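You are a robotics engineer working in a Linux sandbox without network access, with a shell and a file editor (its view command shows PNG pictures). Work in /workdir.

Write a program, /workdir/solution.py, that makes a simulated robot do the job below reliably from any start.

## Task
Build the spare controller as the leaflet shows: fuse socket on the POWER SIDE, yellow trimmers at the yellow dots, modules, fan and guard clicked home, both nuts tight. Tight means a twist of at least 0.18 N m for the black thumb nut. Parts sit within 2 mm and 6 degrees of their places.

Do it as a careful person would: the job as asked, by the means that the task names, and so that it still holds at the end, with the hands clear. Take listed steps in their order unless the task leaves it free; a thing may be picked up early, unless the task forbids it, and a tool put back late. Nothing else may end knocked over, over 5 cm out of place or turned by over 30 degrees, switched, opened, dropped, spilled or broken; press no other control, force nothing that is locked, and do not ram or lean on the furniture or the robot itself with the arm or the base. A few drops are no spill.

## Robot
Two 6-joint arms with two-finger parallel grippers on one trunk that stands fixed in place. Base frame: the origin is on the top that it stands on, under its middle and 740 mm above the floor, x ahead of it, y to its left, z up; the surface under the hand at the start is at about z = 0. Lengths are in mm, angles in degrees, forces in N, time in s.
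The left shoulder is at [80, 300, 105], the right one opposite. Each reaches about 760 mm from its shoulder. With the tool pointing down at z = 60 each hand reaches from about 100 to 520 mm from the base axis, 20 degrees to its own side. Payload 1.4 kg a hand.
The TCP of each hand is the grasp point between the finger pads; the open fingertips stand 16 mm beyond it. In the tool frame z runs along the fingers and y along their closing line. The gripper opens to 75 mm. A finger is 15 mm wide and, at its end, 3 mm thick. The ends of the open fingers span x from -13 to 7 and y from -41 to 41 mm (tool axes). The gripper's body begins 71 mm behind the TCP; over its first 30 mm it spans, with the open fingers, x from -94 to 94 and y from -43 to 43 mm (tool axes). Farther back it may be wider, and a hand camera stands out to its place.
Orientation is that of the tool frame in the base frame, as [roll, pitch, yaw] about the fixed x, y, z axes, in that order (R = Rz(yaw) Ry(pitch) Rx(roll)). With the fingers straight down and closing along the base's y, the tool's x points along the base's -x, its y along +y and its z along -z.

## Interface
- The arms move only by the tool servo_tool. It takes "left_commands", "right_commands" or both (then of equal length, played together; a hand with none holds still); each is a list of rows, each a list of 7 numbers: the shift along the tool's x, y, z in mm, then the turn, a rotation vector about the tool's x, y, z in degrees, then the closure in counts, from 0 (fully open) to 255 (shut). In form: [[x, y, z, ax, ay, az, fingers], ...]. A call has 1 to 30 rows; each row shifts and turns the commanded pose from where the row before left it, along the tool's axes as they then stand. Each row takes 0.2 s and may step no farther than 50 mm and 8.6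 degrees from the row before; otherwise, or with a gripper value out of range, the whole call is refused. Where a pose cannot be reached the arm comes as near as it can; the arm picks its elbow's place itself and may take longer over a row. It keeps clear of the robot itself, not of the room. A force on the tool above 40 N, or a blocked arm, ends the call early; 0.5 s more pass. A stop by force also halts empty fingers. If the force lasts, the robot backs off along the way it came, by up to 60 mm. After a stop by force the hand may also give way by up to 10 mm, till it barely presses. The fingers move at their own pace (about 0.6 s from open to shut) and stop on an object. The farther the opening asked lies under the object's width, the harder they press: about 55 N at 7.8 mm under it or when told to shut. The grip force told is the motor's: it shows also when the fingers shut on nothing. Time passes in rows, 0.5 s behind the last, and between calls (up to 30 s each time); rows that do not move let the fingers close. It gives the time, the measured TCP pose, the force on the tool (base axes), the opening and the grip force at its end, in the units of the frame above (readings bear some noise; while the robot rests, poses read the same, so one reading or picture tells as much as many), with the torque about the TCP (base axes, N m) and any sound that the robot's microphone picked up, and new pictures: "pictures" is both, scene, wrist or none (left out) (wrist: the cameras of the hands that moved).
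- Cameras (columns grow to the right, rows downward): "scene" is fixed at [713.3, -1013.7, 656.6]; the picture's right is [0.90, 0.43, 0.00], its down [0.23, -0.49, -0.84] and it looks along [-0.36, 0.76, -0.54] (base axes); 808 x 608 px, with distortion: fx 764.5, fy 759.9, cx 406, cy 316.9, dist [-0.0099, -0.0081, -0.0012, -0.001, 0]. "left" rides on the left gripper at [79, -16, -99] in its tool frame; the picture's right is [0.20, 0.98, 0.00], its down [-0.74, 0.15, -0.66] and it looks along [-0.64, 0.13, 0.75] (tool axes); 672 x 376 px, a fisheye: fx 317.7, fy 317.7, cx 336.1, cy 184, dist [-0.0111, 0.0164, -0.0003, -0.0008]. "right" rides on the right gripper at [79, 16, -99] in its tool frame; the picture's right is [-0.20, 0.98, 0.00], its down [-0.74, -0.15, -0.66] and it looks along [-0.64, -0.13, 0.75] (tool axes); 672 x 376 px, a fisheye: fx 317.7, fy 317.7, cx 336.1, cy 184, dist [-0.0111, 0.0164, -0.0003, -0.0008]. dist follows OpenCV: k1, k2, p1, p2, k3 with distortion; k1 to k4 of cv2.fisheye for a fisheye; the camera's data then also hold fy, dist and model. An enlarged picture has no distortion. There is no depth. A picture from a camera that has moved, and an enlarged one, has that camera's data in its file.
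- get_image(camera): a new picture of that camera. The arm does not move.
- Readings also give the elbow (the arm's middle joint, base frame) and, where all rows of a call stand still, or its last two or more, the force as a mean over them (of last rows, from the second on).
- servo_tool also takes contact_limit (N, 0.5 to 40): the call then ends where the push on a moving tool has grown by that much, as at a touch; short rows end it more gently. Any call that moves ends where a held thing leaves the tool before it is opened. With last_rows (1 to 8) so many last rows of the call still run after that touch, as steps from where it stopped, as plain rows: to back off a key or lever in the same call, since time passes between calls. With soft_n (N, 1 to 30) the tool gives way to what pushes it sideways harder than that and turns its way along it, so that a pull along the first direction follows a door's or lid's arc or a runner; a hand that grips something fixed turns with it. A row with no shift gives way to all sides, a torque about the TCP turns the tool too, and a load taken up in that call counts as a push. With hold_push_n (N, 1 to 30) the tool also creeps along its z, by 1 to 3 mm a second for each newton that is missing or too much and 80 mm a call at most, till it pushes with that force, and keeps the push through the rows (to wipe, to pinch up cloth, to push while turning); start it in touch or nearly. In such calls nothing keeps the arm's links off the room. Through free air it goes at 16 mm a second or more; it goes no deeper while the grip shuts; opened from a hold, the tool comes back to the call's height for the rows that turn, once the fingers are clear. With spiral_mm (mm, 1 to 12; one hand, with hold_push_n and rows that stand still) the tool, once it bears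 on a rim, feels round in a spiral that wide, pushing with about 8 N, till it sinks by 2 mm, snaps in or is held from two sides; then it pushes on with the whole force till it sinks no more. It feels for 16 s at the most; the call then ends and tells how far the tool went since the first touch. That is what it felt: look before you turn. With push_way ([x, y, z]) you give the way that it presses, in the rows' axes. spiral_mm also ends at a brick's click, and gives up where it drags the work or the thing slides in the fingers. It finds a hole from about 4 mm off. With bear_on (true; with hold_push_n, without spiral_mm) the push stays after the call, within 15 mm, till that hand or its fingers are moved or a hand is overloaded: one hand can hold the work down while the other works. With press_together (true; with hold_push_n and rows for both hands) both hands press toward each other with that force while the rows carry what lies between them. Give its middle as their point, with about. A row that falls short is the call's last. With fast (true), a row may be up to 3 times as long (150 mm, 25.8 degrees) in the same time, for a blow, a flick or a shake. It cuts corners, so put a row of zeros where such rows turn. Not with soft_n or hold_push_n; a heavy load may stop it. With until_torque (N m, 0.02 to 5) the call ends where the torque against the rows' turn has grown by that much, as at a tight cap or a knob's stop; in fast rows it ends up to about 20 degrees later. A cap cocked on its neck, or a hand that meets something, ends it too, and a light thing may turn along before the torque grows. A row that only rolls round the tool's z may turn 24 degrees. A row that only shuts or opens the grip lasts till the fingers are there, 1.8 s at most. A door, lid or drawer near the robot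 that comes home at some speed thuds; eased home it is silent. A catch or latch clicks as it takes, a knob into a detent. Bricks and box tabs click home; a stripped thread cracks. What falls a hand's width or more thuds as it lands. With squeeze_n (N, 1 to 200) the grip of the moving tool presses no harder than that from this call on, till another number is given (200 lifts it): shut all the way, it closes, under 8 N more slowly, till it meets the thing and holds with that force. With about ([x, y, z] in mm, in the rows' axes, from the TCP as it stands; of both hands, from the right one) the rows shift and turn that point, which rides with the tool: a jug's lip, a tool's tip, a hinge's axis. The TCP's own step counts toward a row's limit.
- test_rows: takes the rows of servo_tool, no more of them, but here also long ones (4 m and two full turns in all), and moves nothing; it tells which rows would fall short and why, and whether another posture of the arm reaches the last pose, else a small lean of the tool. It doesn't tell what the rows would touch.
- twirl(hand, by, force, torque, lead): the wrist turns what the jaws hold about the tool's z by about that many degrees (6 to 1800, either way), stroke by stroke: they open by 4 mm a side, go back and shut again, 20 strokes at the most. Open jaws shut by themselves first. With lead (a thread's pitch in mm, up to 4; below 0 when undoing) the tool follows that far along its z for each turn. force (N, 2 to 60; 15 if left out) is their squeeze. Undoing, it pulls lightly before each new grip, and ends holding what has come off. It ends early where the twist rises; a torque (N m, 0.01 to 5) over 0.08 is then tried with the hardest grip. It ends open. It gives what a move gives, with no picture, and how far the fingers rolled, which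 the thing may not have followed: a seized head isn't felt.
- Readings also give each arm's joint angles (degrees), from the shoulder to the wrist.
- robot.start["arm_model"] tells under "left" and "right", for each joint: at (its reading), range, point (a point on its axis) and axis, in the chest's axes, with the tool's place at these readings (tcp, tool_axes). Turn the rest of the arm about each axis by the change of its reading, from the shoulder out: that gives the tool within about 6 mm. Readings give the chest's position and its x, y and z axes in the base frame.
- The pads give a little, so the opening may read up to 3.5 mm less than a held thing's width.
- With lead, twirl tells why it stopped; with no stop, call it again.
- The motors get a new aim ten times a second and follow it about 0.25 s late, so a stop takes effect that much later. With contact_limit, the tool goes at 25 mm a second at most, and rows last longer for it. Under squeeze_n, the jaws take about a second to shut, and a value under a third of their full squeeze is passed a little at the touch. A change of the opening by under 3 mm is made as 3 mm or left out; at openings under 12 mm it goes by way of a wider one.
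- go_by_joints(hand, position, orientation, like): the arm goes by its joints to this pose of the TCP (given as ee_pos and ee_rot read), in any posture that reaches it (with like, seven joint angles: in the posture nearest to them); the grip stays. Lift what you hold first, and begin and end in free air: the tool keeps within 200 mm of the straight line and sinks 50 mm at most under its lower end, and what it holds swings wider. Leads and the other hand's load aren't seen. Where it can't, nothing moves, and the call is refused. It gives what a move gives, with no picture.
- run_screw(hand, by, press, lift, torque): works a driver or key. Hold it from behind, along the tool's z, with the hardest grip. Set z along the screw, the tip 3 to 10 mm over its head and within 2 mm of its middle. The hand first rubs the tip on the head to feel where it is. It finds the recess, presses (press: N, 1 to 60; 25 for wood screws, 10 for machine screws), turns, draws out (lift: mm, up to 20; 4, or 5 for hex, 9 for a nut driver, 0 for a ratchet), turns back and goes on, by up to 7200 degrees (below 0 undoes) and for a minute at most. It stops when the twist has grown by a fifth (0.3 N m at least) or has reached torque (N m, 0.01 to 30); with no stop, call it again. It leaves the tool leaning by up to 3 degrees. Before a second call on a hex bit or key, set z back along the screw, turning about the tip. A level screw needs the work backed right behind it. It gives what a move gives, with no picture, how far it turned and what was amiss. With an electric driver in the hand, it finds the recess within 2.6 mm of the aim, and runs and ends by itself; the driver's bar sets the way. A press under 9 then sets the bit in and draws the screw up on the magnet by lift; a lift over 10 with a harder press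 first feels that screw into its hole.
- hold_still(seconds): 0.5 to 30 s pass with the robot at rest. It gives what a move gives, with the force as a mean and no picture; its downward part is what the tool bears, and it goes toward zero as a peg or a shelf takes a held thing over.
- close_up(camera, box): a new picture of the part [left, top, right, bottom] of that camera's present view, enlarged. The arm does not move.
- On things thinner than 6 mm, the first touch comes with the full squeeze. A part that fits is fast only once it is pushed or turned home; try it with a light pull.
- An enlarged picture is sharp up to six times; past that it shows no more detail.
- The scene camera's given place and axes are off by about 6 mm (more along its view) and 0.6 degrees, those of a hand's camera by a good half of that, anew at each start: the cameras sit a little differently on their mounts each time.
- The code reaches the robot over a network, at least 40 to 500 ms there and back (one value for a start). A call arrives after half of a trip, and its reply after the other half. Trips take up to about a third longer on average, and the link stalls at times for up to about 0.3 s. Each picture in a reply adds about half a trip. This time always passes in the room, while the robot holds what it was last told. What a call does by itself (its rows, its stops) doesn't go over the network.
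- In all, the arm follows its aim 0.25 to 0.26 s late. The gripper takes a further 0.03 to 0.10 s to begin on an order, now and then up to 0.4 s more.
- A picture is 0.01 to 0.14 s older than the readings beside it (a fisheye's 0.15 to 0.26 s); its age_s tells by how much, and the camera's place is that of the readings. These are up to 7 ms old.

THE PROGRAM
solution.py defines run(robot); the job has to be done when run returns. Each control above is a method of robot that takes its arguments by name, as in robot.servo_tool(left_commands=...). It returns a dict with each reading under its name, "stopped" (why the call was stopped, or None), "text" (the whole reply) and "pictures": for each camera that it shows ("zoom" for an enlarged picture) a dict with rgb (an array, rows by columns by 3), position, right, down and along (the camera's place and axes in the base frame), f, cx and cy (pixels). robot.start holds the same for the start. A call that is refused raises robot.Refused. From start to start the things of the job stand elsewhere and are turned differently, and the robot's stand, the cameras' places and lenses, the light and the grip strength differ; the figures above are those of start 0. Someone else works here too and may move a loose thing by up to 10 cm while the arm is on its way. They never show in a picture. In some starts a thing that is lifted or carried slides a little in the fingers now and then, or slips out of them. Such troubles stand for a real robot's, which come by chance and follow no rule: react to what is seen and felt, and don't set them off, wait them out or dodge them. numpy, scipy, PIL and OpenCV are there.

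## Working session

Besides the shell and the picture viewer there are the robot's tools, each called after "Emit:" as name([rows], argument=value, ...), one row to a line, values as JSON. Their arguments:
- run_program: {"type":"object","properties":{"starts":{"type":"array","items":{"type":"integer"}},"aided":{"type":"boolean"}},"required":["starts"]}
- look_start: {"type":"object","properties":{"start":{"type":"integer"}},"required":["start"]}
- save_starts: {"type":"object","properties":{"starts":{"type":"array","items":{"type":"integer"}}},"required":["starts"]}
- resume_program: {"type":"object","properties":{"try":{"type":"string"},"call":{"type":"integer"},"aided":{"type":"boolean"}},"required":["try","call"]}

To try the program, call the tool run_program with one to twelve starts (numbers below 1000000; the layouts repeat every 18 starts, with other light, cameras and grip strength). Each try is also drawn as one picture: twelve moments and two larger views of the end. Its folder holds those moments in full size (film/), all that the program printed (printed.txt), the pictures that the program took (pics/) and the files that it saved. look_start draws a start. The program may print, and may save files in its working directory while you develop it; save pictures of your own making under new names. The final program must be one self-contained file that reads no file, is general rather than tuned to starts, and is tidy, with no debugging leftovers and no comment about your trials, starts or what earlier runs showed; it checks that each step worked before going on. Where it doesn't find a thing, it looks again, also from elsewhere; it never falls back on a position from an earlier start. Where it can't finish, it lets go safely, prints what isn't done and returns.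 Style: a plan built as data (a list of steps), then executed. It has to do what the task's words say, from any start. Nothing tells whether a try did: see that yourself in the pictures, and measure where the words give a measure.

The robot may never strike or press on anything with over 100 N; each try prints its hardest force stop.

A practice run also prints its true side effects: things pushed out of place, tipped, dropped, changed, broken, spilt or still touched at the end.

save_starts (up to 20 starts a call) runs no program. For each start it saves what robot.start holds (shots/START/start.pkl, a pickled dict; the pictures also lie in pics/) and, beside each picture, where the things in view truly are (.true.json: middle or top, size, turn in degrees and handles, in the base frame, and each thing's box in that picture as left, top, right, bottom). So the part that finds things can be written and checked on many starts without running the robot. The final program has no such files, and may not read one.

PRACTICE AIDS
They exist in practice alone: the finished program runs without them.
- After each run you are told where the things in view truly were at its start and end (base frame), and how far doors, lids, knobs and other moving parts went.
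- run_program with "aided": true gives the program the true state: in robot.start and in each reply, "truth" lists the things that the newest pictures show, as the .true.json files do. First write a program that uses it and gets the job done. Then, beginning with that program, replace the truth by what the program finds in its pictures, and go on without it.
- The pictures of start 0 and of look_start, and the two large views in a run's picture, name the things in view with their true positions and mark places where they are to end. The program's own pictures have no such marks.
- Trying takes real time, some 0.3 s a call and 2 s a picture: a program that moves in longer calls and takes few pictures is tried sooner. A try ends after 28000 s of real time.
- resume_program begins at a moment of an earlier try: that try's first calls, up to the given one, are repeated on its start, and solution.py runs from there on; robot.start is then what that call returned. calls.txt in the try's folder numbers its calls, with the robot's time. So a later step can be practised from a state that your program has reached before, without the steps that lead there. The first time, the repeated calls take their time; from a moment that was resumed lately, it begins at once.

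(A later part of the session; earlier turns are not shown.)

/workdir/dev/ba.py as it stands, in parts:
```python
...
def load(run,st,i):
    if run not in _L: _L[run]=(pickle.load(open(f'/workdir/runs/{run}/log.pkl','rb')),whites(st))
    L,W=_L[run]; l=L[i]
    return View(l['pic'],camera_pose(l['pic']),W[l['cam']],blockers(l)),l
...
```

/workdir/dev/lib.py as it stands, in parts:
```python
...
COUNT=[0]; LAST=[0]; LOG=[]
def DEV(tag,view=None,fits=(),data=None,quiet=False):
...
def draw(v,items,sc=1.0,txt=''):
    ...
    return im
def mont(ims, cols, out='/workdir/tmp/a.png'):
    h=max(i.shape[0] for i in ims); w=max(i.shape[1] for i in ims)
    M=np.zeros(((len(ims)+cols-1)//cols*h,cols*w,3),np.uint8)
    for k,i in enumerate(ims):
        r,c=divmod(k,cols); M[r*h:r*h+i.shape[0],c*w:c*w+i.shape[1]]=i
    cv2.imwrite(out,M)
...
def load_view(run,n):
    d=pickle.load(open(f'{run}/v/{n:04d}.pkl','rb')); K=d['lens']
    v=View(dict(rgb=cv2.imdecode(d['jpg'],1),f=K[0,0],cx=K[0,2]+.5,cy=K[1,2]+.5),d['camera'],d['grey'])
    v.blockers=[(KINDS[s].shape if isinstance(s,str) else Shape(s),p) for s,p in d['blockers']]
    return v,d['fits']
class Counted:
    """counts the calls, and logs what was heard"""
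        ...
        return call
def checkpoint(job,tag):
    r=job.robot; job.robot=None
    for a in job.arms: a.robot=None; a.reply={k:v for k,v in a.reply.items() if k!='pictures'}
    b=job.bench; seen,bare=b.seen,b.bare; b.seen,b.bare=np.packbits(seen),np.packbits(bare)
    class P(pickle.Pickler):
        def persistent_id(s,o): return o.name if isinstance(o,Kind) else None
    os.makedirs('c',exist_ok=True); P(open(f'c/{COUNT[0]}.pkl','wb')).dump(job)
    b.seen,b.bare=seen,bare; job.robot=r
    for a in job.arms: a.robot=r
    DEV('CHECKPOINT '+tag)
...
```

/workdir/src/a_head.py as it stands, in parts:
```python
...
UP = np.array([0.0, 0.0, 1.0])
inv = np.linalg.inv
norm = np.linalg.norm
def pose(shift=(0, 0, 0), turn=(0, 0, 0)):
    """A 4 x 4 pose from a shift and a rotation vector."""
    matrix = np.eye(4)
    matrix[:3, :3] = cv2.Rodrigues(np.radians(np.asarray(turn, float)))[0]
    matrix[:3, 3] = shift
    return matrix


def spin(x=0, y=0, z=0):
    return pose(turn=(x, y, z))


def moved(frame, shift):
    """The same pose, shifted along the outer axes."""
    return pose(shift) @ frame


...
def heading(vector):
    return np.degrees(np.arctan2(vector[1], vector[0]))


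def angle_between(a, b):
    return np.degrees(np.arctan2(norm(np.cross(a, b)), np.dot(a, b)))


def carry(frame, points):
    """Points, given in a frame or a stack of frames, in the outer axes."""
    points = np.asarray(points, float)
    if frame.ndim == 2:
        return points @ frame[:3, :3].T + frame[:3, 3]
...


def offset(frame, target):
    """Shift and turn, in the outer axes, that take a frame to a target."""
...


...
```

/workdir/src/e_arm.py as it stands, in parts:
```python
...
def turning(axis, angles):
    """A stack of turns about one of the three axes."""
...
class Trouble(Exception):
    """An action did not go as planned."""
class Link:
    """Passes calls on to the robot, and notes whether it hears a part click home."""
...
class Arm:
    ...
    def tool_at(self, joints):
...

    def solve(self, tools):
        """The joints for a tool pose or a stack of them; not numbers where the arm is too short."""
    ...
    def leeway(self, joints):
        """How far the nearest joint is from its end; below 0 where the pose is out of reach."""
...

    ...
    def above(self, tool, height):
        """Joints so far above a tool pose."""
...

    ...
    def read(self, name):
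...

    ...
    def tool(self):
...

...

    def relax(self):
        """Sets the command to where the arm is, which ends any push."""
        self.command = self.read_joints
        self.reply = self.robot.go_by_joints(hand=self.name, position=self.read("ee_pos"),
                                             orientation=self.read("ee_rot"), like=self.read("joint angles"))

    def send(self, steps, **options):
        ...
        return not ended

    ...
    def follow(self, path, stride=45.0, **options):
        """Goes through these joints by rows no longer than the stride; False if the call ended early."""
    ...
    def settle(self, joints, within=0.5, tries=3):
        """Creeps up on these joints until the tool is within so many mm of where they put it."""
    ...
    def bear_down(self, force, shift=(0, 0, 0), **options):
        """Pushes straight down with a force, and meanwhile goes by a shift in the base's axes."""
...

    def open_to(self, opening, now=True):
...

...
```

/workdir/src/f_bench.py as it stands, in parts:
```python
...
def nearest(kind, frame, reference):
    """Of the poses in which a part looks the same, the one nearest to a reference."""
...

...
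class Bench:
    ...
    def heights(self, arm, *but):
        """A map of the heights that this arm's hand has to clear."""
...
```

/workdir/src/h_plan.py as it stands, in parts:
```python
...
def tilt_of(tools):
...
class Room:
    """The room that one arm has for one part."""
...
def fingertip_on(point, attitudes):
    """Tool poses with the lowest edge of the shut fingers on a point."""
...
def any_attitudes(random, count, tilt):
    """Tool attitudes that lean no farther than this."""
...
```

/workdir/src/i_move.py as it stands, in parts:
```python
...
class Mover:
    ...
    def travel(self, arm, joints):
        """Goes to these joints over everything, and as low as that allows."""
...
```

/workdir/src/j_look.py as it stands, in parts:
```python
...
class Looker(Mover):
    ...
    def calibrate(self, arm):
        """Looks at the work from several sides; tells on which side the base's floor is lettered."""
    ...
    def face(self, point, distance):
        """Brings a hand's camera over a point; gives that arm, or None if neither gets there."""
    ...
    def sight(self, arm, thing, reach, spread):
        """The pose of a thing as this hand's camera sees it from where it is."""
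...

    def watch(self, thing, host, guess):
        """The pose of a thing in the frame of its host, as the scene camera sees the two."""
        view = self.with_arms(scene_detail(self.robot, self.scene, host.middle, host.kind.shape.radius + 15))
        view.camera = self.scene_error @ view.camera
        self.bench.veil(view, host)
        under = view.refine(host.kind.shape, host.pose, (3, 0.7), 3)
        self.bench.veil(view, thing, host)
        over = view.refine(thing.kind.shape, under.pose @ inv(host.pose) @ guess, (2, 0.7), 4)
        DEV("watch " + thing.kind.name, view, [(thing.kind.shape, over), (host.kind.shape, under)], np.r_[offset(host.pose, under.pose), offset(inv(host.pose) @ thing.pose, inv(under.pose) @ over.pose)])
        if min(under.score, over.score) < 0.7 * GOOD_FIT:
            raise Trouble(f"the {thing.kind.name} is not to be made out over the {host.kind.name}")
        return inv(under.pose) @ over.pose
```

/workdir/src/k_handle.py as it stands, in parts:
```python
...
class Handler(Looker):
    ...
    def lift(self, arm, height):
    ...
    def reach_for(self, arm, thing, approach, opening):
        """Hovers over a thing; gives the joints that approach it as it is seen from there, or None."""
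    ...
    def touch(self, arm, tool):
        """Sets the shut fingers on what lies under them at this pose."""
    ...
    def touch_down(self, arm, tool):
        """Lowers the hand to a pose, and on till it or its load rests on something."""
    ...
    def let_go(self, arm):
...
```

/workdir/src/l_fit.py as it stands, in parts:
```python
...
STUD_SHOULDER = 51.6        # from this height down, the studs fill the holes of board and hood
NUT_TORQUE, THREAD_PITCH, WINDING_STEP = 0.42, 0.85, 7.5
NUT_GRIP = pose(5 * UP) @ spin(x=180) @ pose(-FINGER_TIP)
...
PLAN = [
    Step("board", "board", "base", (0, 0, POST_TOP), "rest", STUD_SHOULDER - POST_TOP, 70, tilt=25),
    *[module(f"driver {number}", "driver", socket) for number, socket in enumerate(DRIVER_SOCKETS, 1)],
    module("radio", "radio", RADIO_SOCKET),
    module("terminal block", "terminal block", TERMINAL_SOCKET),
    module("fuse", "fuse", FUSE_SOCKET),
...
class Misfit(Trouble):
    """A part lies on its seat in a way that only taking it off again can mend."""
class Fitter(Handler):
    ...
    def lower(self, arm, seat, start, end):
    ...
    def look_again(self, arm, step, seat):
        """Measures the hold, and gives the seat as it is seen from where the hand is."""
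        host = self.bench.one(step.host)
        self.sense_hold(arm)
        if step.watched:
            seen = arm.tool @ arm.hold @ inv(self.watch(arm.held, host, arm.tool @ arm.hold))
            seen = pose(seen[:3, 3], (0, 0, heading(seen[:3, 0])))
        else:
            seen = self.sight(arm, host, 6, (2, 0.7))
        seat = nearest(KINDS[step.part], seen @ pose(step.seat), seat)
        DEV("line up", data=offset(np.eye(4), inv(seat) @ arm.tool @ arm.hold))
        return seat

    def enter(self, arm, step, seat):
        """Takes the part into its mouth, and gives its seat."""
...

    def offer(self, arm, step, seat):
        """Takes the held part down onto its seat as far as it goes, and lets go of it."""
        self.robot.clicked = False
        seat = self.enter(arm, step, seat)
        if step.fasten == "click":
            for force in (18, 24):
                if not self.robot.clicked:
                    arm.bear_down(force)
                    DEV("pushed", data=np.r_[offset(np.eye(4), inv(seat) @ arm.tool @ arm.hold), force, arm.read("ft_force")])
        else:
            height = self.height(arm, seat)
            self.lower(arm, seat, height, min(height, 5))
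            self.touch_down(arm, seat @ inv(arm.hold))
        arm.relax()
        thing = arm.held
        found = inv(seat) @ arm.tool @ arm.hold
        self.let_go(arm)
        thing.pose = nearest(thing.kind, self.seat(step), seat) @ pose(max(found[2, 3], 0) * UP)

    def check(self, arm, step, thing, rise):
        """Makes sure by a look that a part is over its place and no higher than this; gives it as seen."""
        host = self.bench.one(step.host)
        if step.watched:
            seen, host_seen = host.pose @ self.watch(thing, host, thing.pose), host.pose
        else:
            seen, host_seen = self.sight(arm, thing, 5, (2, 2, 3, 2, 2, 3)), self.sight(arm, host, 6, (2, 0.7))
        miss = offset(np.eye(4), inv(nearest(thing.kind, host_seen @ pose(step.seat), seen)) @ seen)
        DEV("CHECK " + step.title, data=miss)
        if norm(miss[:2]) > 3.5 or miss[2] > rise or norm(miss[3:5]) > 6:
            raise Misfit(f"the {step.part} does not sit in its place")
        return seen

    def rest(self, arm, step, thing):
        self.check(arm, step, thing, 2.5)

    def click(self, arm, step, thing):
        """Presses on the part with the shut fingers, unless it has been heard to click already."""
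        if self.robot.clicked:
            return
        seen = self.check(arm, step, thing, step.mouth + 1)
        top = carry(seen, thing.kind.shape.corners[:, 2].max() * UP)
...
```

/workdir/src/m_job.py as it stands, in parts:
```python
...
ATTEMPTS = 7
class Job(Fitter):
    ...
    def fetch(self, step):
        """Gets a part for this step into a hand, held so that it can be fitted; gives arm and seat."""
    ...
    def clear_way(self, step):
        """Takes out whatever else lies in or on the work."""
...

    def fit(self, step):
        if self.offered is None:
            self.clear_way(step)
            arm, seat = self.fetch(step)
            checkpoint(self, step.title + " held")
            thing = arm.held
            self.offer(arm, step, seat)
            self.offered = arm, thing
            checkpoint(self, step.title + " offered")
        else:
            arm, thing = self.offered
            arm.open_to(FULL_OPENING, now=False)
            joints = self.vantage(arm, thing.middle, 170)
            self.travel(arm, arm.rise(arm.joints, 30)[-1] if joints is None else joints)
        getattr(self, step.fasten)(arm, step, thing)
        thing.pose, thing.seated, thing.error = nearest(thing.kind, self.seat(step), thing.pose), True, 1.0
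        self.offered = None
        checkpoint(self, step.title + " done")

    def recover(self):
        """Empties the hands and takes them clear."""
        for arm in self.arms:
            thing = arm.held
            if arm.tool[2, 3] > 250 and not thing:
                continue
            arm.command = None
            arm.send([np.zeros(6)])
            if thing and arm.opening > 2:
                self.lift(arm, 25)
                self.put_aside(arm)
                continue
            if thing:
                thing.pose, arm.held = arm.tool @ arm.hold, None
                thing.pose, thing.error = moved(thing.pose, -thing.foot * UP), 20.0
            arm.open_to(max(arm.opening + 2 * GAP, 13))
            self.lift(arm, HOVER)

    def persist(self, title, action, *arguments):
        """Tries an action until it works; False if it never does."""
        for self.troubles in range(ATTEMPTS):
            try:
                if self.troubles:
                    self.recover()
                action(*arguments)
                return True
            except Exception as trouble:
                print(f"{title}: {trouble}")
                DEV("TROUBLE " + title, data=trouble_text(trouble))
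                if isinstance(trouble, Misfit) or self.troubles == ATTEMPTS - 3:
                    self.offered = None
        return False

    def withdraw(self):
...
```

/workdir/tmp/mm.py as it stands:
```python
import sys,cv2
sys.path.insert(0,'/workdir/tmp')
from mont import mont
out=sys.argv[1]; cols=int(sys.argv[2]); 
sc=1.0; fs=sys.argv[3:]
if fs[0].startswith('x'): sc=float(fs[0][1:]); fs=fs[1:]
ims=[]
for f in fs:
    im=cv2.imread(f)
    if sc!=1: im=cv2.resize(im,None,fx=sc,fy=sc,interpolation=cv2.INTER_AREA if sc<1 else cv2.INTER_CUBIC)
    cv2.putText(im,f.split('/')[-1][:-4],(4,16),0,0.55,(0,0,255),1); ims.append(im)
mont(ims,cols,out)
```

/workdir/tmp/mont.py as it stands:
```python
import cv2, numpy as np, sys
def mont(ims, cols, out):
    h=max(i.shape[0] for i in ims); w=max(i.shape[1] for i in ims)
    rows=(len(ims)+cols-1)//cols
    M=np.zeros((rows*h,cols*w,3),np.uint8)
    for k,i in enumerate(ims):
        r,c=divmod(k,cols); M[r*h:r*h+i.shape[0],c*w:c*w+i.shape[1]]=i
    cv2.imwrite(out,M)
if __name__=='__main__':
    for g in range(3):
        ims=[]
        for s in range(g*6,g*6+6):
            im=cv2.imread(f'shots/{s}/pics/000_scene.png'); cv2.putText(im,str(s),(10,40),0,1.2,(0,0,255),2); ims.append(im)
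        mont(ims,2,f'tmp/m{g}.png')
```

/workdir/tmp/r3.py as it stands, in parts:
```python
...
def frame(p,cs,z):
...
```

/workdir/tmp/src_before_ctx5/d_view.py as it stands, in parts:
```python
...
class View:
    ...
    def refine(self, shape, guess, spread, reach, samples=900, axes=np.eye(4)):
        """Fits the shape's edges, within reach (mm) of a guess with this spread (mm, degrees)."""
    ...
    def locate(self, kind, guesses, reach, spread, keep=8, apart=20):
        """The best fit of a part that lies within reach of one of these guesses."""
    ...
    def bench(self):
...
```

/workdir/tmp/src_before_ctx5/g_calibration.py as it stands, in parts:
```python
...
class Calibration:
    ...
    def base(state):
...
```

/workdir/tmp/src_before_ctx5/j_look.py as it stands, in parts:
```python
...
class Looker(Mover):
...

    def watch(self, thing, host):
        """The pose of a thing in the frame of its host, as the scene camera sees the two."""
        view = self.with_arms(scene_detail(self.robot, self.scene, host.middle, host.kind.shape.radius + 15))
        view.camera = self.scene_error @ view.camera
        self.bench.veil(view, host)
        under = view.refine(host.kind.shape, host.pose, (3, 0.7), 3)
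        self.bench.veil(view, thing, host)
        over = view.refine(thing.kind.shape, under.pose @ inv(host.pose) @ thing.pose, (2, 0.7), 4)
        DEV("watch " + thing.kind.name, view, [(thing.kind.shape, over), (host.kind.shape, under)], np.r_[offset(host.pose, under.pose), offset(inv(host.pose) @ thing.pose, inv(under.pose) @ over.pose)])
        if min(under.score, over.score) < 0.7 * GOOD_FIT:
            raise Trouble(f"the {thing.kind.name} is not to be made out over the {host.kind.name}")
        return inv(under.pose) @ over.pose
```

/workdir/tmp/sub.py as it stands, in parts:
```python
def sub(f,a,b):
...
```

```bash
cd /workdir; python3 - <<'EOF'
import sys; sys.path.insert(0,'/workdir/tmp')
from sub import sub
sub('j_look.py','def watch(self, thing, host, guess):','def watch(self, thing, host):')
sub('j_look.py','under.pose @ inv(host.pose) @ guess, (2, 0.7), 4)','under.pose @ inv(host.pose) @ thing.pose, (2, 0.7), 4)')
sub('a_head.py','''def angle_between(a, b):''','''def upright(frame):
    """The level pose with the same place and heading."""
    return pose(frame[:3, 3], (0, 0, heading(frame[:3, 0])))


def angle_between(a, b):''')
sub('e_arm.py','''    def relax(self):''','''    def rolled(self, tool):
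        """How far the hand has turned on from a tool pose, about its z."""
        roll = self.joints[5] - self.solve(tool)[5]
        return roll + heading((inv(tool @ spin(z=roll)) @ self.tool)[:3, 0])

    def relax(self):''')
sub('l_fit.py','''            seen = arm.tool @ arm.hold @ inv(self.watch(arm.held, host, arm.tool @ arm.hold))
            seen = pose(seen[:3, 3], (0, 0, heading(seen[:3, 0])))
''','''            seen = upright(arm.tool @ arm.hold @ inv(self.watch(arm.held, host)))
''')
s=open('/workdir/src/l_fit.py').read()
a=s.index('    def offer(self')
s=s[:a]+'''    def offer(self, arm, step, seat):
        """Takes the held part down onto its seat, as far as it goes."""
        self.robot.clicked = False
        seat = self.enter(arm, step, seat)
        if step.fasten == "click":
            for force in (18, 24):
                if not self.robot.clicked:
                    arm.bear_down(force)
                    DEV("pushed", data=np.r_[offset(np.eye(4), inv(seat) @ arm.tool @ arm.hold), force, arm.read("ft_force")])
        else:
            height = self.height(arm, seat)
            self.lower(arm, seat, height, min(height, 5))
            self.touch_down(arm, seat @ inv(arm.hold))

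    def misfit(self, arm, step, thing):
        """How far a part is seen to be from its place."""
        host = self.bench.one(step.host)
        if step.watched:
            thing.pose, under = host.pose @ self.watch(thing, host), host.pose
        else:
            thing.pose = self.sight(arm, thing, 6, (2, 2, 3, 2, 2, 3))
            under = self.sight(arm, host, 6, (2, 0.7))
        return offset(np.eye(4), inv(nearest(thing.kind, under @ pose(step.seat), thing.pose)) @ thing.pose)

    def check(self, arm, step, thing, rise):
        """Makes sure, if need be from several sides, that a part is over its place and no higher than this."""
        for look in range(3):
            if look:
                arm = self.face(thing.middle, 140 + thing.kind.shape.radius) or arm
            with suppress(Trouble):
                miss = self.misfit(arm, step, thing)
                DEV("CHECK " + step.title, data=miss)
                if norm(miss[:2]) < 3 and miss[2] < rise and norm(miss[3:5]) < 6:
                    return
        raise Misfit(f"the {step.part} does not sit in its place")

    def rest(self, arm, step, thing):
        self.check(arm, step, thing, 2.5)

    def click(self, arm, step, thing):
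        """Presses on the part with the shut fingers, unless it has been heard to click already."""
        if self.robot.clicked:
            return
        self.check(arm, step, thing, step.mouth + 1)
        top = carry(thing.pose, thing.kind.shape.corners[:, 2].max() * UP)
        tools = fingertip_on(top, any_attitudes(self.random, 2000, 15))
        costs = Room(arm, self.bench.heights(arm, thing)).costs(tools, 0) + 0.02 * tilt_of(tools)
        costs += norm(np.nan_to_num(arm.solve(tools)) - arm.joints, axis=1) / 200
        joints = self.reach_for(arm, thing, inv(thing.pose) @ tools[costs.argmin()], 40)
        if joints is None:
            raise Trouble(f"the {step.part} cannot be pressed")
        self.touch(arm, arm.tool_at(joints))
        for force in (18, 24, 30):
            if not self.robot.clicked:
                arm.bear_down(force)
                DEV("poked", data=np.r_[offset(arm.tool_at(joints), arm.tool), force, arm.read("ft_force")])
        if not self.robot.clicked:
            arm.send([np.r_[-3 * UP @ arm.tool[:3, :3], 0, 0, 0]] * 8)
            DEV("rammed", data=np.r_[offset(arm.tool_at(joints), arm.tool), force, arm.read("ft_force")])
        arm.relax()
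        self.lift(arm, HOVER)
        if not self.robot.clicked:
            raise Misfit(f"the {step.part} does not click home")

    def longest_stroke(self, arm, nut):
        """Grips in a nut's frame that turn it clockwise, from a pair of its flats on, as far as the arm can."""
        grips = turning(2, -np.arange(0, 600, WINDING_STEP)) @ NUT_GRIP
        tools = upright(nut.pose) @ grips
        joints = arm.solve(tools)
        able = np.isfinite(Room(arm, self.bench.heights(arm, nut)).costs(tools, NUT_OPENING)) & (arm.leeway(joints) > 7)
        return max((grips[first:first + np.argmin(np.r_[able[first:first + 31], False])]
                    for first in range(0, 48, round(45 / WINDING_STEP))), key=len)

    def stroke(self, arm, nut):
        """Takes a new grip on a nut and turns it; tells whether it has come tight."""
        grips = self.longest_stroke(arm, nut)
        start = upright(nut.pose) @ grips[0]
        arm.open_to(NUT_OPENING)
        if norm((arm.tool - start)[:3, 3]) < 12:
            back = arm.rolled(start)
            self.go(arm, arm.solve(start @ turning(2, np.linspace(back, 0, 2 + int(abs(back) / WINDING_STEP)))))
        else:
            self.travel(arm, arm.above(start, 20))
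        nut.pose = upright(nearest(nut.kind, self.sight(arm, nut, 6, (2, 2, 2, 1, 1, 8)), nut.pose))
        tools = nut.pose @ grips
        self.go(arm, [arm.solve(tools[0])], stride=6)
        arm.settle(arm.solve(tools[0]), 1.0, 1)
        arm.open_to(0)
        if abs(arm.opening - 24.5) > 3:
            raise Trouble("the fingers missed the nut")
        path = [joints for joints in arm.solve(moved(tools[1:], -3 * UP)) if arm.leeway(joints) > 0]
        arm.follow(path, until_torque=0.6 * NUT_TORQUE)
        DEV("stroke", data=np.r_[len(path), arm.read("moment")[2] * 100, arm.read("ft_force"), arm.joints[5], arm.opening, nut.pose[:3, 3]])
        for joints in path:
            if joints[5] > arm.joints[5] + 3 and arm.read("moment")[2] < NUT_TORQUE:
                self.go(arm, [joints])
                DEV("notch", data=np.r_[arm.read("moment")[2] * 100, arm.read("ft_force"), arm.joints[5], arm.opening])
        turned = arm.rolled(tools[0])
        nut.pose = nut.pose @ pose(-THREAD_PITCH * turned / 360 * UP, (0, 0, -turned))
        return arm.read("moment")[2] >= NUT_TORQUE

    def screw(self, arm, step, nut):
        """Winds a nut down until it is tight on its seat."""
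        self.check(arm, step, nut, step.mouth - 2)
        arm = max(self.arms, key=lambda each: len(self.longest_stroke(each, nut)) + 12 * (each is arm))
        if not arm.calibrated:
            self.calibrate(arm)
        if not any(self.stroke(arm, nut) for _ in range(30)):
            raise Trouble("the nut does not come tight")
        arm.relax()
        arm.open_to(NUT_OPENING)
        self.lift(arm, 25)
        try:
            self.check(arm, step, nut, 3.5)
        except Misfit as misfit:
            raise Trouble("the nut binds above its seat") from misfit
'''
s=s.replace("NUT_TORQUE, THREAD_PITCH, WINDING_STEP = 0.42, 0.85, 7.5","NUT_TORQUE, THREAD_PITCH, WINDING_STEP, NUT_OPENING = 0.42, 0.85, 7.5, 38")
open('/workdir/src/l_fit.py','w').write(s)
s=open('/workdir/src/m_job.py').read()
a=s.index('    def fit(self'); b=s.index('    def recover')
s=s[:a]+'''    def fit(self, step):
        if self.offered is None:
            self.clear_way(step)
            arm, seat = self.fetch(step)
            checkpoint(self, step.title + " held")
            self.offer(arm, step, seat)
            self.offered = arm, arm.held
            self.let_go(arm)
            checkpoint(self, step.title + " offered")
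        arm, thing = self.offered
        getattr(self, step.fasten)(arm, step, thing)
        thing.pose, thing.seated, thing.error = nearest(thing.kind, self.seat(step), thing.pose), True, 1.0
        self.offered = None
        checkpoint(self, step.title + " done")

'''+s[b:]
s=s.replace("if isinstance(trouble, Misfit) or self.troubles == ATTEMPTS - 3:","if isinstance(trouble, Misfit):")
open('/workdir/src/m_job.py','w').write(s)

s=open('/workdir/dev/lib.py').read()
a=s.index('def checkpoint(job')
s=s[:a]+'''def trouble_text(e):
    import traceback
    if isinstance(e,Trouble): return str(e)[:200]+' @ '+'>'.join(f.name for f in traceback.extract_tb(e.__traceback__))
    return 'EXC '+''.join(traceback.format_exception(e))[-1500:]
def checkpoint(job,tag):
    for a in job.arms: a.reply={k:v for k,v in a.reply.items() if k!='pictures'}
    b=job.bench; seen,bare=b.seen,b.bare; b.seen,b.bare=np.packbits(seen),np.packbits(bare)
    j=job.journey
    if not any(a.held for a in job.arms): job.journey=None
    job.was_clicked=job.robot.clicked
    class P(pickle.Pickler):
        def persistent_id(s,o): return o.name if isinstance(o,Kind) else 'LINK' if isinstance(o,Link) else None
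    import gzip
    os.makedirs('c',exist_ok=True)
    with gzip.open(f'c/{COUNT[0]}.pkl','wb',1) as f: P(f).dump(job)
    b.seen,b.bare=seen,bare; job.journey=j
    DEV('CHECKPOINT '+tag,data=f"t={max(a.reply['time_s'] for a in job.arms):.0f}")
def restore(run,n,robot=None):
    import gzip
    link=Link(Counted(robot)) if robot else None
    class U(pickle.Unpickler):
        def persistent_load(s,p): return link if p=='LINK' else KINDS[p]
    f=f'/workdir/runs/{run}/c/{n}.pkl'
    job=U(gzip.open(f,'rb') if open(f,'rb').read(2)==b'\\x1f\\x8b' else open(f,'rb')).load(); b=job.bench; COUNT[0]=n
    b.seen,b.bare=[np.unpackbits(x).reshape(MAP_SIZE[::-1])>0 for x in(b.seen,b.bare)]; job.robot=link
    for a in job.arms: a.robot=link
    if link: link.clicked=getattr(job,'was_clicked',False)
    for k,v in dict(troubles=0,journey=None,offered=None).items():
        if not hasattr(job,k): setattr(job,k,v)
    if not hasattr(job,'scene'): job.scene=pickle.load(open('/workdir/shots/11/start.pkl','rb'))['pictures']['scene']
    return job
def steps_left(job):
    done={n:sum(t.seated for t in job.bench.all(n)) for n in KINDS}; out=[]
    for st in PLAN:
        if done[st.part]: done[st.part]-=1
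        else: out.append(st)
    return out
def go_on(job,upto=None):
    for st in steps_left(job)[:upto]:
        if not job.persist(st.title,job.fit,st): print('FAILED',st.title); return False
    return True
'''
open('/workdir/dev/lib.py','w').write(s)
EOF
cat > solution.py <<'EOF'
import sys; sys.path.insert(0,'/workdir/dev')
import lib
def run(robot):
    job=lib.restore('025_start11',560,robot)
    lib.go_on(job)
    job.withdraw()
EOF
cd /workdir/dev && python3 -c "import lib; j=lib.restore('025_start11',560); print([s.title for s in lib.steps_left(j)])"
```

```text
['hood', 'fan', 'guard', 'nut 1', 'nut 2']
```

Emit:
resume_program(try="025_start11", call=560)

```text
start 11: the program crashed; ended at 1157 s after 122 calls; force stops 0; side effects: none; picture: runs/032_start11/film.png
truly, at the start (base frame, mm): circuit board middle [138.0, 111.0, 10.0], turned 88.0 degrees; blue hood middle [385.0, 349.0, 23.0], turned -83.0 degrees; motor driver middle [463.0, -218.0, 8.0], turned -82.0 degrees; motor driver middle [234.0, -72.0, 8.0], turned 163.0 degrees; motor driver middle [149.0, -6.0, 8.0], turned -174.0 degrees; motor driver middle [460.0, -285.0, 8.0], turned 175.0 degrees; motor driver middle [103.0, -56.0, 8.0], turned -154.0 degrees; red fuse middle [361.0, -64.0, 4.0], turned 137.0 degrees; terminal block middle [475.0, -39.0, 7.0], turned -132.0 degrees; radio module middle [155.0, -110.0, 8.0], turned 161.0 degrees; black fan middle [436.0, -109.0, 10.0], turned 170.0 degrees; white fan guard middle [382.0, -337.0, 5.0], turned 111.0 degrees; black thumb nut middle [418.0, 102.0, 8.0], turned -90.0 degrees; black thumb nut middle [451.0, 23.0, 8.0], turned 155.0 degrees; t-shaped letter middle [345.0, -455.0, 9.0], turned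 175.0 degrees; l-shaped letter middle [260.0, -455.0, 9.0], turned 80.0 degrees
truly, at the end (base frame, mm): circuit board middle [294.0, 50.0, 20.0], turned -90.0 degrees; blue hood middle [296.0, 50.0, 39.0], turned -90.0 degrees; motor driver middle [322.0, 24.0, 24.0], turned -90.0 degrees; motor driver middle [321.0, 102.0, 24.0], turned -90.0 degrees; motor driver middle [321.0, 76.0, 24.0], turned -89.0 degrees; motor driver middle [322.0, -2.0, 24.0], turned -90.0 degrees; motor driver middle [321.0, 50.0, 24.0], turned -90.0 degrees; red fuse middle [261.0, 96.0, 23.0], turned 91.0 degrees; terminal block middle [259.0, 49.0, 23.0], turned -90.0 degrees; radio module middle [263.0, 3.0, 22.0], turned -90.0 degrees; black fan middle [436.0, -109.0, 10.0], turned 170.0 degrees; white fan guard middle [382.0, -337.0, 5.0], turned 111.0 degrees; black thumb nut middle [418.0, 102.0, 8.0], turned -90.0 degrees; black thumb nut middle [451.0, 23.0, 8.0], turned 155.0 degrees; l-shaped letter middle [260.0, -455.0, 9.0], turned 80.0 degrees
hood: the hood does not sit in its place
hood: the right arm was stopped: out of reach
hood: the right arm was stopped: out of reach
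hood: the right arm was stopped: out of reach
hood: the right arm was stopped: out of reach
hood: the right arm was stopped: out of reach
hood: the right arm was stopped: out of reach
FAILED hood
Traceback (most recent call last):
  File "solution.py", line 6, in run
    job.withdraw()
    ~~~~~~~~~~~~^^
  File "solution_src", line 2180, in withdraw
  File "solution_src", line 1485, in park
  File "solution_src", line 1480, in swing
  File "solution_src", line 1474, in go
lib.Trouble: the right arm was stopped: out of reach
```

```bash
cd /workdir; grep -v -E ' lag |spot ' runs/032_start11/log.txt | cut -c1-330 | head -70
```

```text
563 survey  [379.7 348.3  22.2]
563 route hood left  [  1.1   4.   56.6   5.4 379.7 349.9  23.4]
566 sight hood 0.86x0.86/0.79 [-0.62 -1.77 -1.75 -0.1   0.39  0.03]
569 at grip  [ 0.72 -0.22 -1.26  0.03  0.18 -0.04  5.53 -0.1 ]
571 shut  [56.1 56.6 -0.7 -0.3  0.9  0.   0.1 -0.2]
573 hold hood 0.88x0.82/0.73 [-0.4 -0.4  0.5  0.1 -0.   0.2 56.1]
573 CHECKPOINT hood held  [wall 143 cpu 4] t=937
576 hold hood 0.91x0.82/0.72 [-0.  -0.1 -0.2 -0.1  0.  -0.  56.1]
577 watch hood 0.70x1.00/0.42 0.85x0.94/0.44 [-0.36 -0.64  0.47 -0.13 -0.09  0.09 -1.36 -0.24  0.87 -0.62  0.15  0.01]
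577 line up  [ 1.5  3.3 61.7  0.3  0.  -0.3]
579 hold hood 0.87x0.81/0.72 [ 0.4  0.2 -0.3 -0.   0.6 -0.1 56.1]
580 watch hood 0.81x1.00/0.41 0.83x0.93/0.45 [-0.45  0.51  0.69  0.01 -0.02  0.12  0.11 -0.09  0.72 -0.66  0.12 -0.13]
580 line up  [-2.58 -0.68 19.65 -0.32 -0.04 -0.09]
584 before  [-1.38 -0.55 19.42 -0.42  0.37 -0.17]
585 enter  [ 1.29  0.44  1.34  0.28 -0.33  0.04 -0.6   0.    4.8 ]
586    >  servo_tool the left tool went since the first touch: [0.4, 0.3, -0.2]
586 spiral  [ 0.96 -0.77  0.56  0.08  1.39 -0.01 -4.7   0.6   8.6 ]
589    >  servo_tool stopped in row 5 (left hand): the force on the tool changed by as much as was asked; the commanded pose now lies on the row's line, as far along as the tool got STOPPED stopped in row 5 (left hand): the force on the tool changed by as much as was asked; the commanded pose now lies on the row's line, as far a
589 touch  [ 8.   -1.08 -0.5   1.9  -0.16  0.08 -0.03 -0.8   1.5  -1.4 ]
592 CHECKPOINT hood offered  [wall 188 cpu 6] t=974
593 watch hood 0.58x0.98/0.55 0.78x0.93/0.29 [-0.59  0.4   1.11  0.16 -0.08  0.19 -0.35  0.51  1.18  0.02  0.16 -0.16]
593 CHECK hood  [-0.35 -0.15  2.53 -0.04 -0.    0.05]
596 watch hood 0.52x1.00/0.25 0.78x0.91/0.30 [-0.46 -0.6   0.75 -0.15 -0.18  0.1  -0.29 -1.    2.93 -0.05  0.27  0.08]
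596 CHECK hood  [-0.06  0.86  5.46  0.   -0.27  0.13]
599 watch hood  [ 0.  0.  0.  0.  0.  0.  0.  0.  0.  0. -0. -0.]
599 TROUBLE hood  the hood does not sit in its place @ persist>fit>rest>check
606 survey  [288.8  47.4  43.2]
609 survey  [288.8  47.4  43.2]
625 survey  [289.7  47.6   0. ]
632 survey  [ 289.8 -112.4    0. ]
639 survey  [289.6 207.6   0. ]
647 survey  [129.6 207.5   0. ]
654 survey  [449.7  47.6   0. ]
657 survey  [-30.3  47.4   0. ]
664 survey  [129.6 367.5   0. ]
669 survey  [-30.4 207.4   0. ]
670    >  servo_tool right hand out of reach, approached as far as the arm can: row 27 (row 27: joint 2, 4 at its end (1 is at the shoulder); short by 22.0 mm and 6.0 degrees)
670 TROUBLE hood  the right arm was stopped: out of reach @ persist>fit>fetch>find>search>survey>face>travel>swing>go
672    >  servo_tool right hand out of reach, approached as far as the arm can: row 2 (row 2: joint 2, 4 at its end (1 is at the shoulder); short by 3.0 mm and 4.0 degrees)
672 TROUBLE hood  the right arm was stopped: out of reach @ persist>fit>fetch>find>search>overview>park>swing>go
674    >  servo_tool right hand out of reach, approached as far as the arm can: row 2 (row 2: joint 2, 4 at its end (1 is at the shoulder); short by 5.0 mm and 7.0 degrees)
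674 TROUBLE hood  the right arm was stopped: out of reach @ persist>fit>fetch>find>search>overview>park>swing>go
676    >  servo_tool right hand out of reach, approached as far as the arm can: row 2 (row 2: joint 2, 4 at its end (1 is at the shoulder); short by 5.0 mm and 7.0 degrees)
676 TROUBLE hood  the right arm was stopped: out of reach @ persist>fit>fetch>find>search>overview>park>swing>go
678    >  servo_tool right hand out of reach, approached as far as the arm can: row 2 (row 2: joint 2, 4 at its end (1 is at the shoulder); short by 6.0 mm and 7.0 degrees)
678 TROUBLE hood  the right arm was stopped: out of reach @ persist>fit>fetch>find>search>overview>park>swing>go
680    >  servo_tool right hand out of reach, approached as far as the arm can: row 2 (row 2: joint 2, 4 at its end (1 is at the shoulder); short by 6.0 mm and 8.0 degrees)
680 TROUBLE hood  the right arm was stopped: out of reach @ persist>fit>fetch>find>search>overview>park>swing>go
682    >  servo_tool right hand out of reach, approached as far as the arm can: row 2 (row 2: joint 2, 4 at its end (1 is at the shoulder); short by 5.0 mm and 7.0 degrees)
```

```bash
cd /workdir; ls runs/032_start11/v | grep jpg | tr '\n' ' '; python3 tmp/mm.py tmp/a.png 2 runs/032_start11/v/0593_watch_hood.jpg runs/032_start11/v/0596_watch_hood.jpg runs/032_start11/v/0580_watch_hood.jpg runs/032_start11/v/0606_survey.jpg; python3 -c "
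import cv2; print(cv2.imread('/workdir/tmp/a.png').shape)"
```

```text
0563_survey.jpg 0566_sight_hood.jpg 0573_hold_hood.jpg 0576_hold_hood.jpg 0577_watch_hood.jpg 0579_hold_hood.jpg 0580_watch_hood.jpg 0593_watch_hood.jpg 0596_watch_hood.jpg 0599_watch_hood.jpg 0606_survey.jpg 0609_survey.jpg 0625_survey.jpg 0632_survey.jpg 0639_survey.jpg 0647_survey.jpg 0654_survey.jpg 0657_survey.jpg 0664_survey.jpg 0669_survey.jpg (1344, 1616, 3)
```

View /workdir/tmp/a.png

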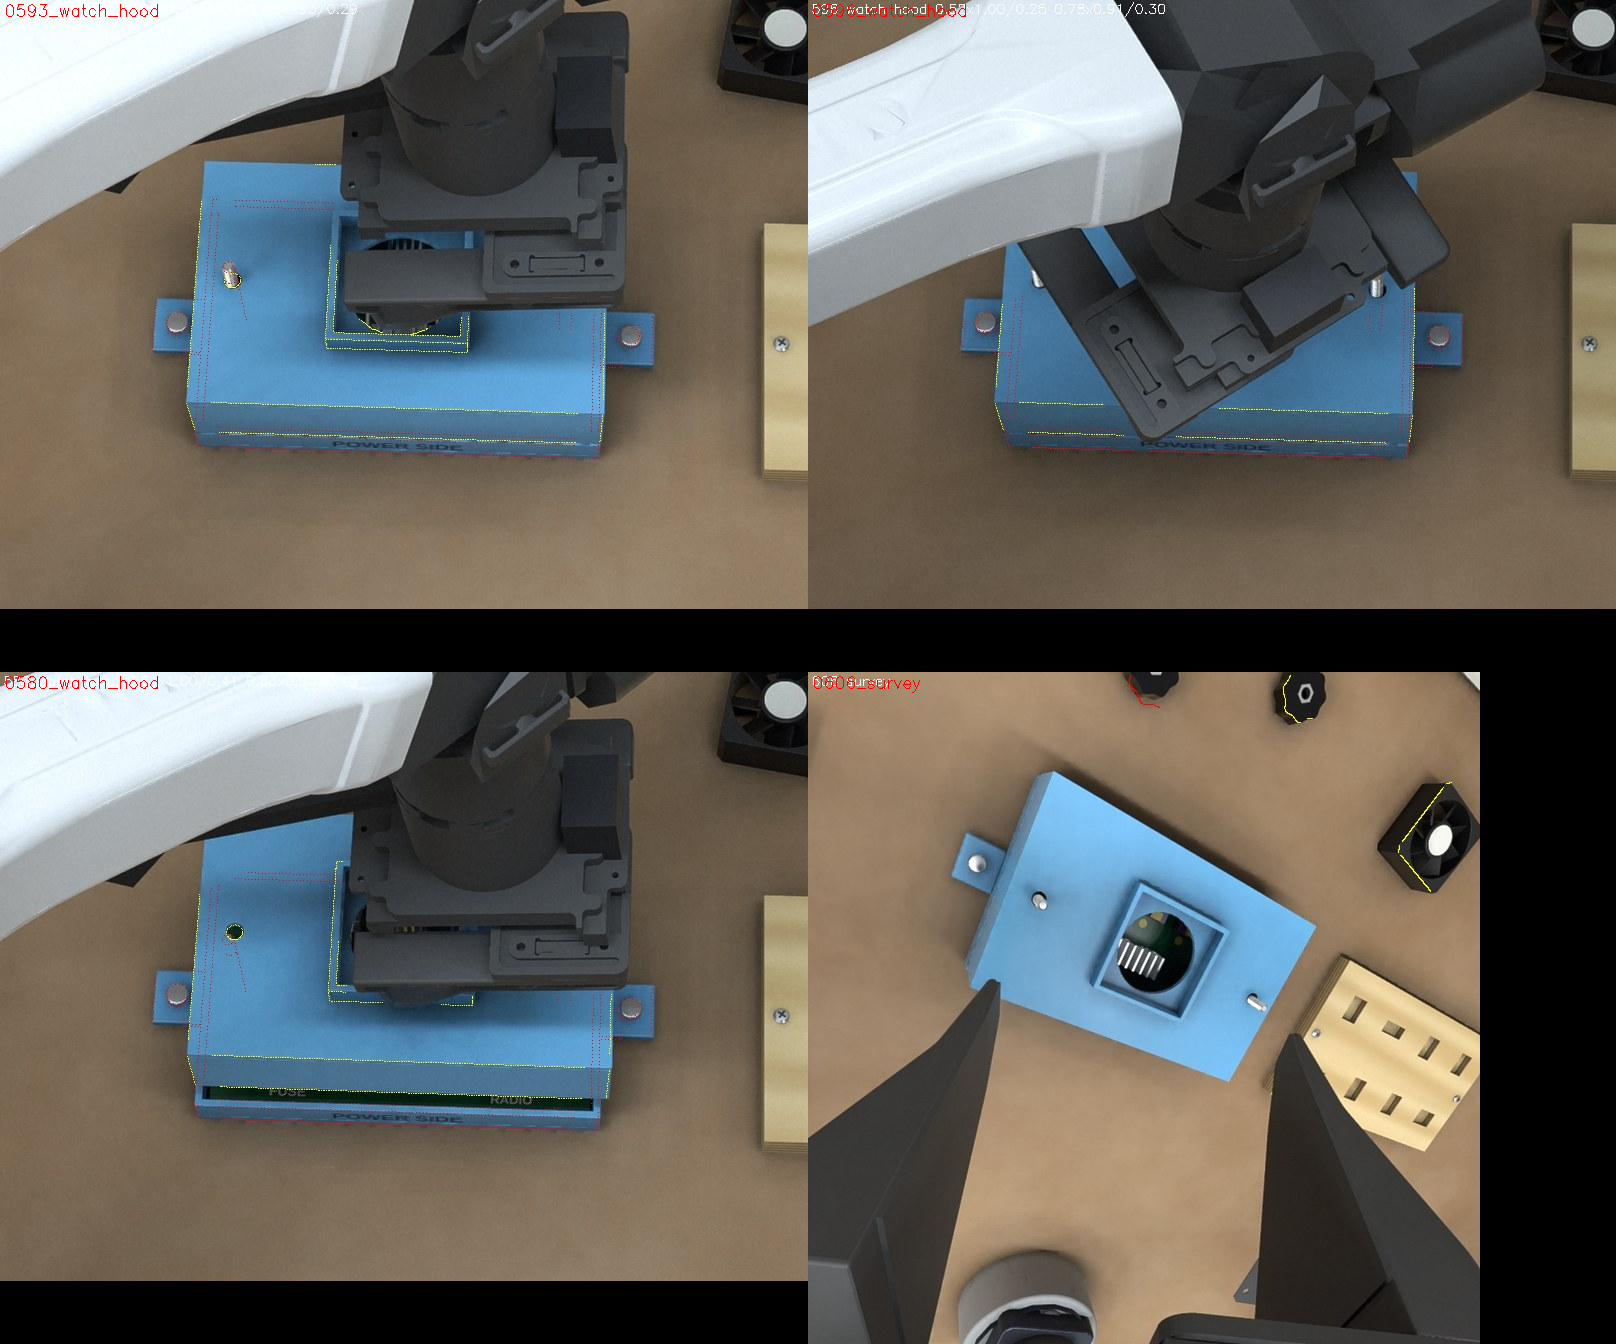

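```bash
cd /workdir; cat > tmp/h1.py <<'EOF'
import sys; sys.path.insert(0,'/workdir/dev')
from lib import *
job=restore('032_start11',592); base=job.bench.one('base'); ims=[]
for n in (606,609,625):
    v,_=load_view('/workdir/runs/032_start11',n)
    arms=[b for b in v.blockers if b[0] not in [k.shape for k in KINDS.values()]]
    for h0 in (0,4.4):
        H=base.pose@pose((0,0,RIM+h0)); v.blockers=arms
        fh=max(v.locate(KINDS['hood'],[H],8,(3,1)),v.refine(HOOD,H,(3,1),3),key=lambda f:f.score)
        v.blockers=arms+[(HOOD,fh.pose)]
        for h1 in (0,4.4):
            g=fh.pose@pose((0,0,-RIM-h1))
            fb=v.refine(BASE,g,(.6,.6,4,.15,.15,.4),3,axes=g)
            print(n,h0,h1,f'{fh.score:.2f} {fb.edges:.2f}x{fb.paints:.2f}/{fb.shown:.2f}',offset(pose((0,0,RIM)),inv(fb.pose)@fh.pose),v.eye-base.middle)
    ims.append(draw(v,[(BASE,fb.pose,(0,0,255))]))
mont(ims,3)
EOF
python3 tmp/h1.py; python3 - <<'EOF'
import sys; sys.path.insert(0,'/workdir/dev')
from lib import *
job=restore('032_start11',592)
for a in job.arms: print(a.read_joints,a.read('joint angles'))
EOF
```

```text
606 0 0 0.68 0.96x0.86/0.26 [-0.06  0.78  2.24  0.    0.03  0.01] [ 23.29 121.55 296.17]
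606 0 4.4 0.68 0.95x0.86/0.25 [-0.12  0.79  2.97  0.01  0.03  0.  ] [ 23.29 121.55 296.17]
606 4.4 0 0.68 0.95x0.86/0.25 [-0.06  0.77  2.02  0.    0.03  0.01] [ 23.29 121.55 296.17]
606 4.4 4.4 0.68 0.95x0.86/0.25 [-0.15  0.81  3.04  0.01  0.03 -0.01] [ 23.29 121.55 296.17]
609 0 0 0.68 0.93x0.87/0.25 [ 0.07  0.63  0.86  0.01  0.02 -0.01] [ 18.71 119.04 276.68]
609 0 4.4 0.68 0.90x0.88/0.25 [-0.12  0.75  2.8   0.02  0.01 -0.03] [ 18.71 119.04 276.68]
609 4.4 0 0.68 0.87x0.87/0.25 [0.09 0.63 0.45 0.02 0.01 0.  ] [ 18.71 119.04 276.68]
609 4.4 4.4 0.68 0.90x0.87/0.25 [-0.15  0.75  2.85  0.02  0.01 -0.03] [ 18.71 119.04 276.68]
625 0 0 0.74 0.00x0.00/0.00 [-0.  0.  0.  0.  0. -0.] [ -9.28  21.68 239.14]
625 0 4.4 0.74 0.00x0.00/0.00 [ 0.   0.   4.4  0.   0.  -0. ] [ -9.28  21.68 239.14]
625 4.4 0 0.74 0.00x0.00/0.00 [ 0.  0.  0. -0.  0.  0.] [ -9.28  21.68 239.14]
625 4.4 4.4 0.74 0.00x0.00/0.00 [ 0.   0.   4.4 -0.   0.   0. ] [ -9.28  21.68 239.14]
[-50.52  18.1   86.97  68.37   3.19  39.19] [50.5, 18.1, 0.0, 87.0, 68.4, 86.8, -39.2]
[-135.04    0.03   53.67   83.76   -2.      2.41] [-135.0, 0.0, 0.0, 53.7, 83.8, 88.0, 2.5]
```

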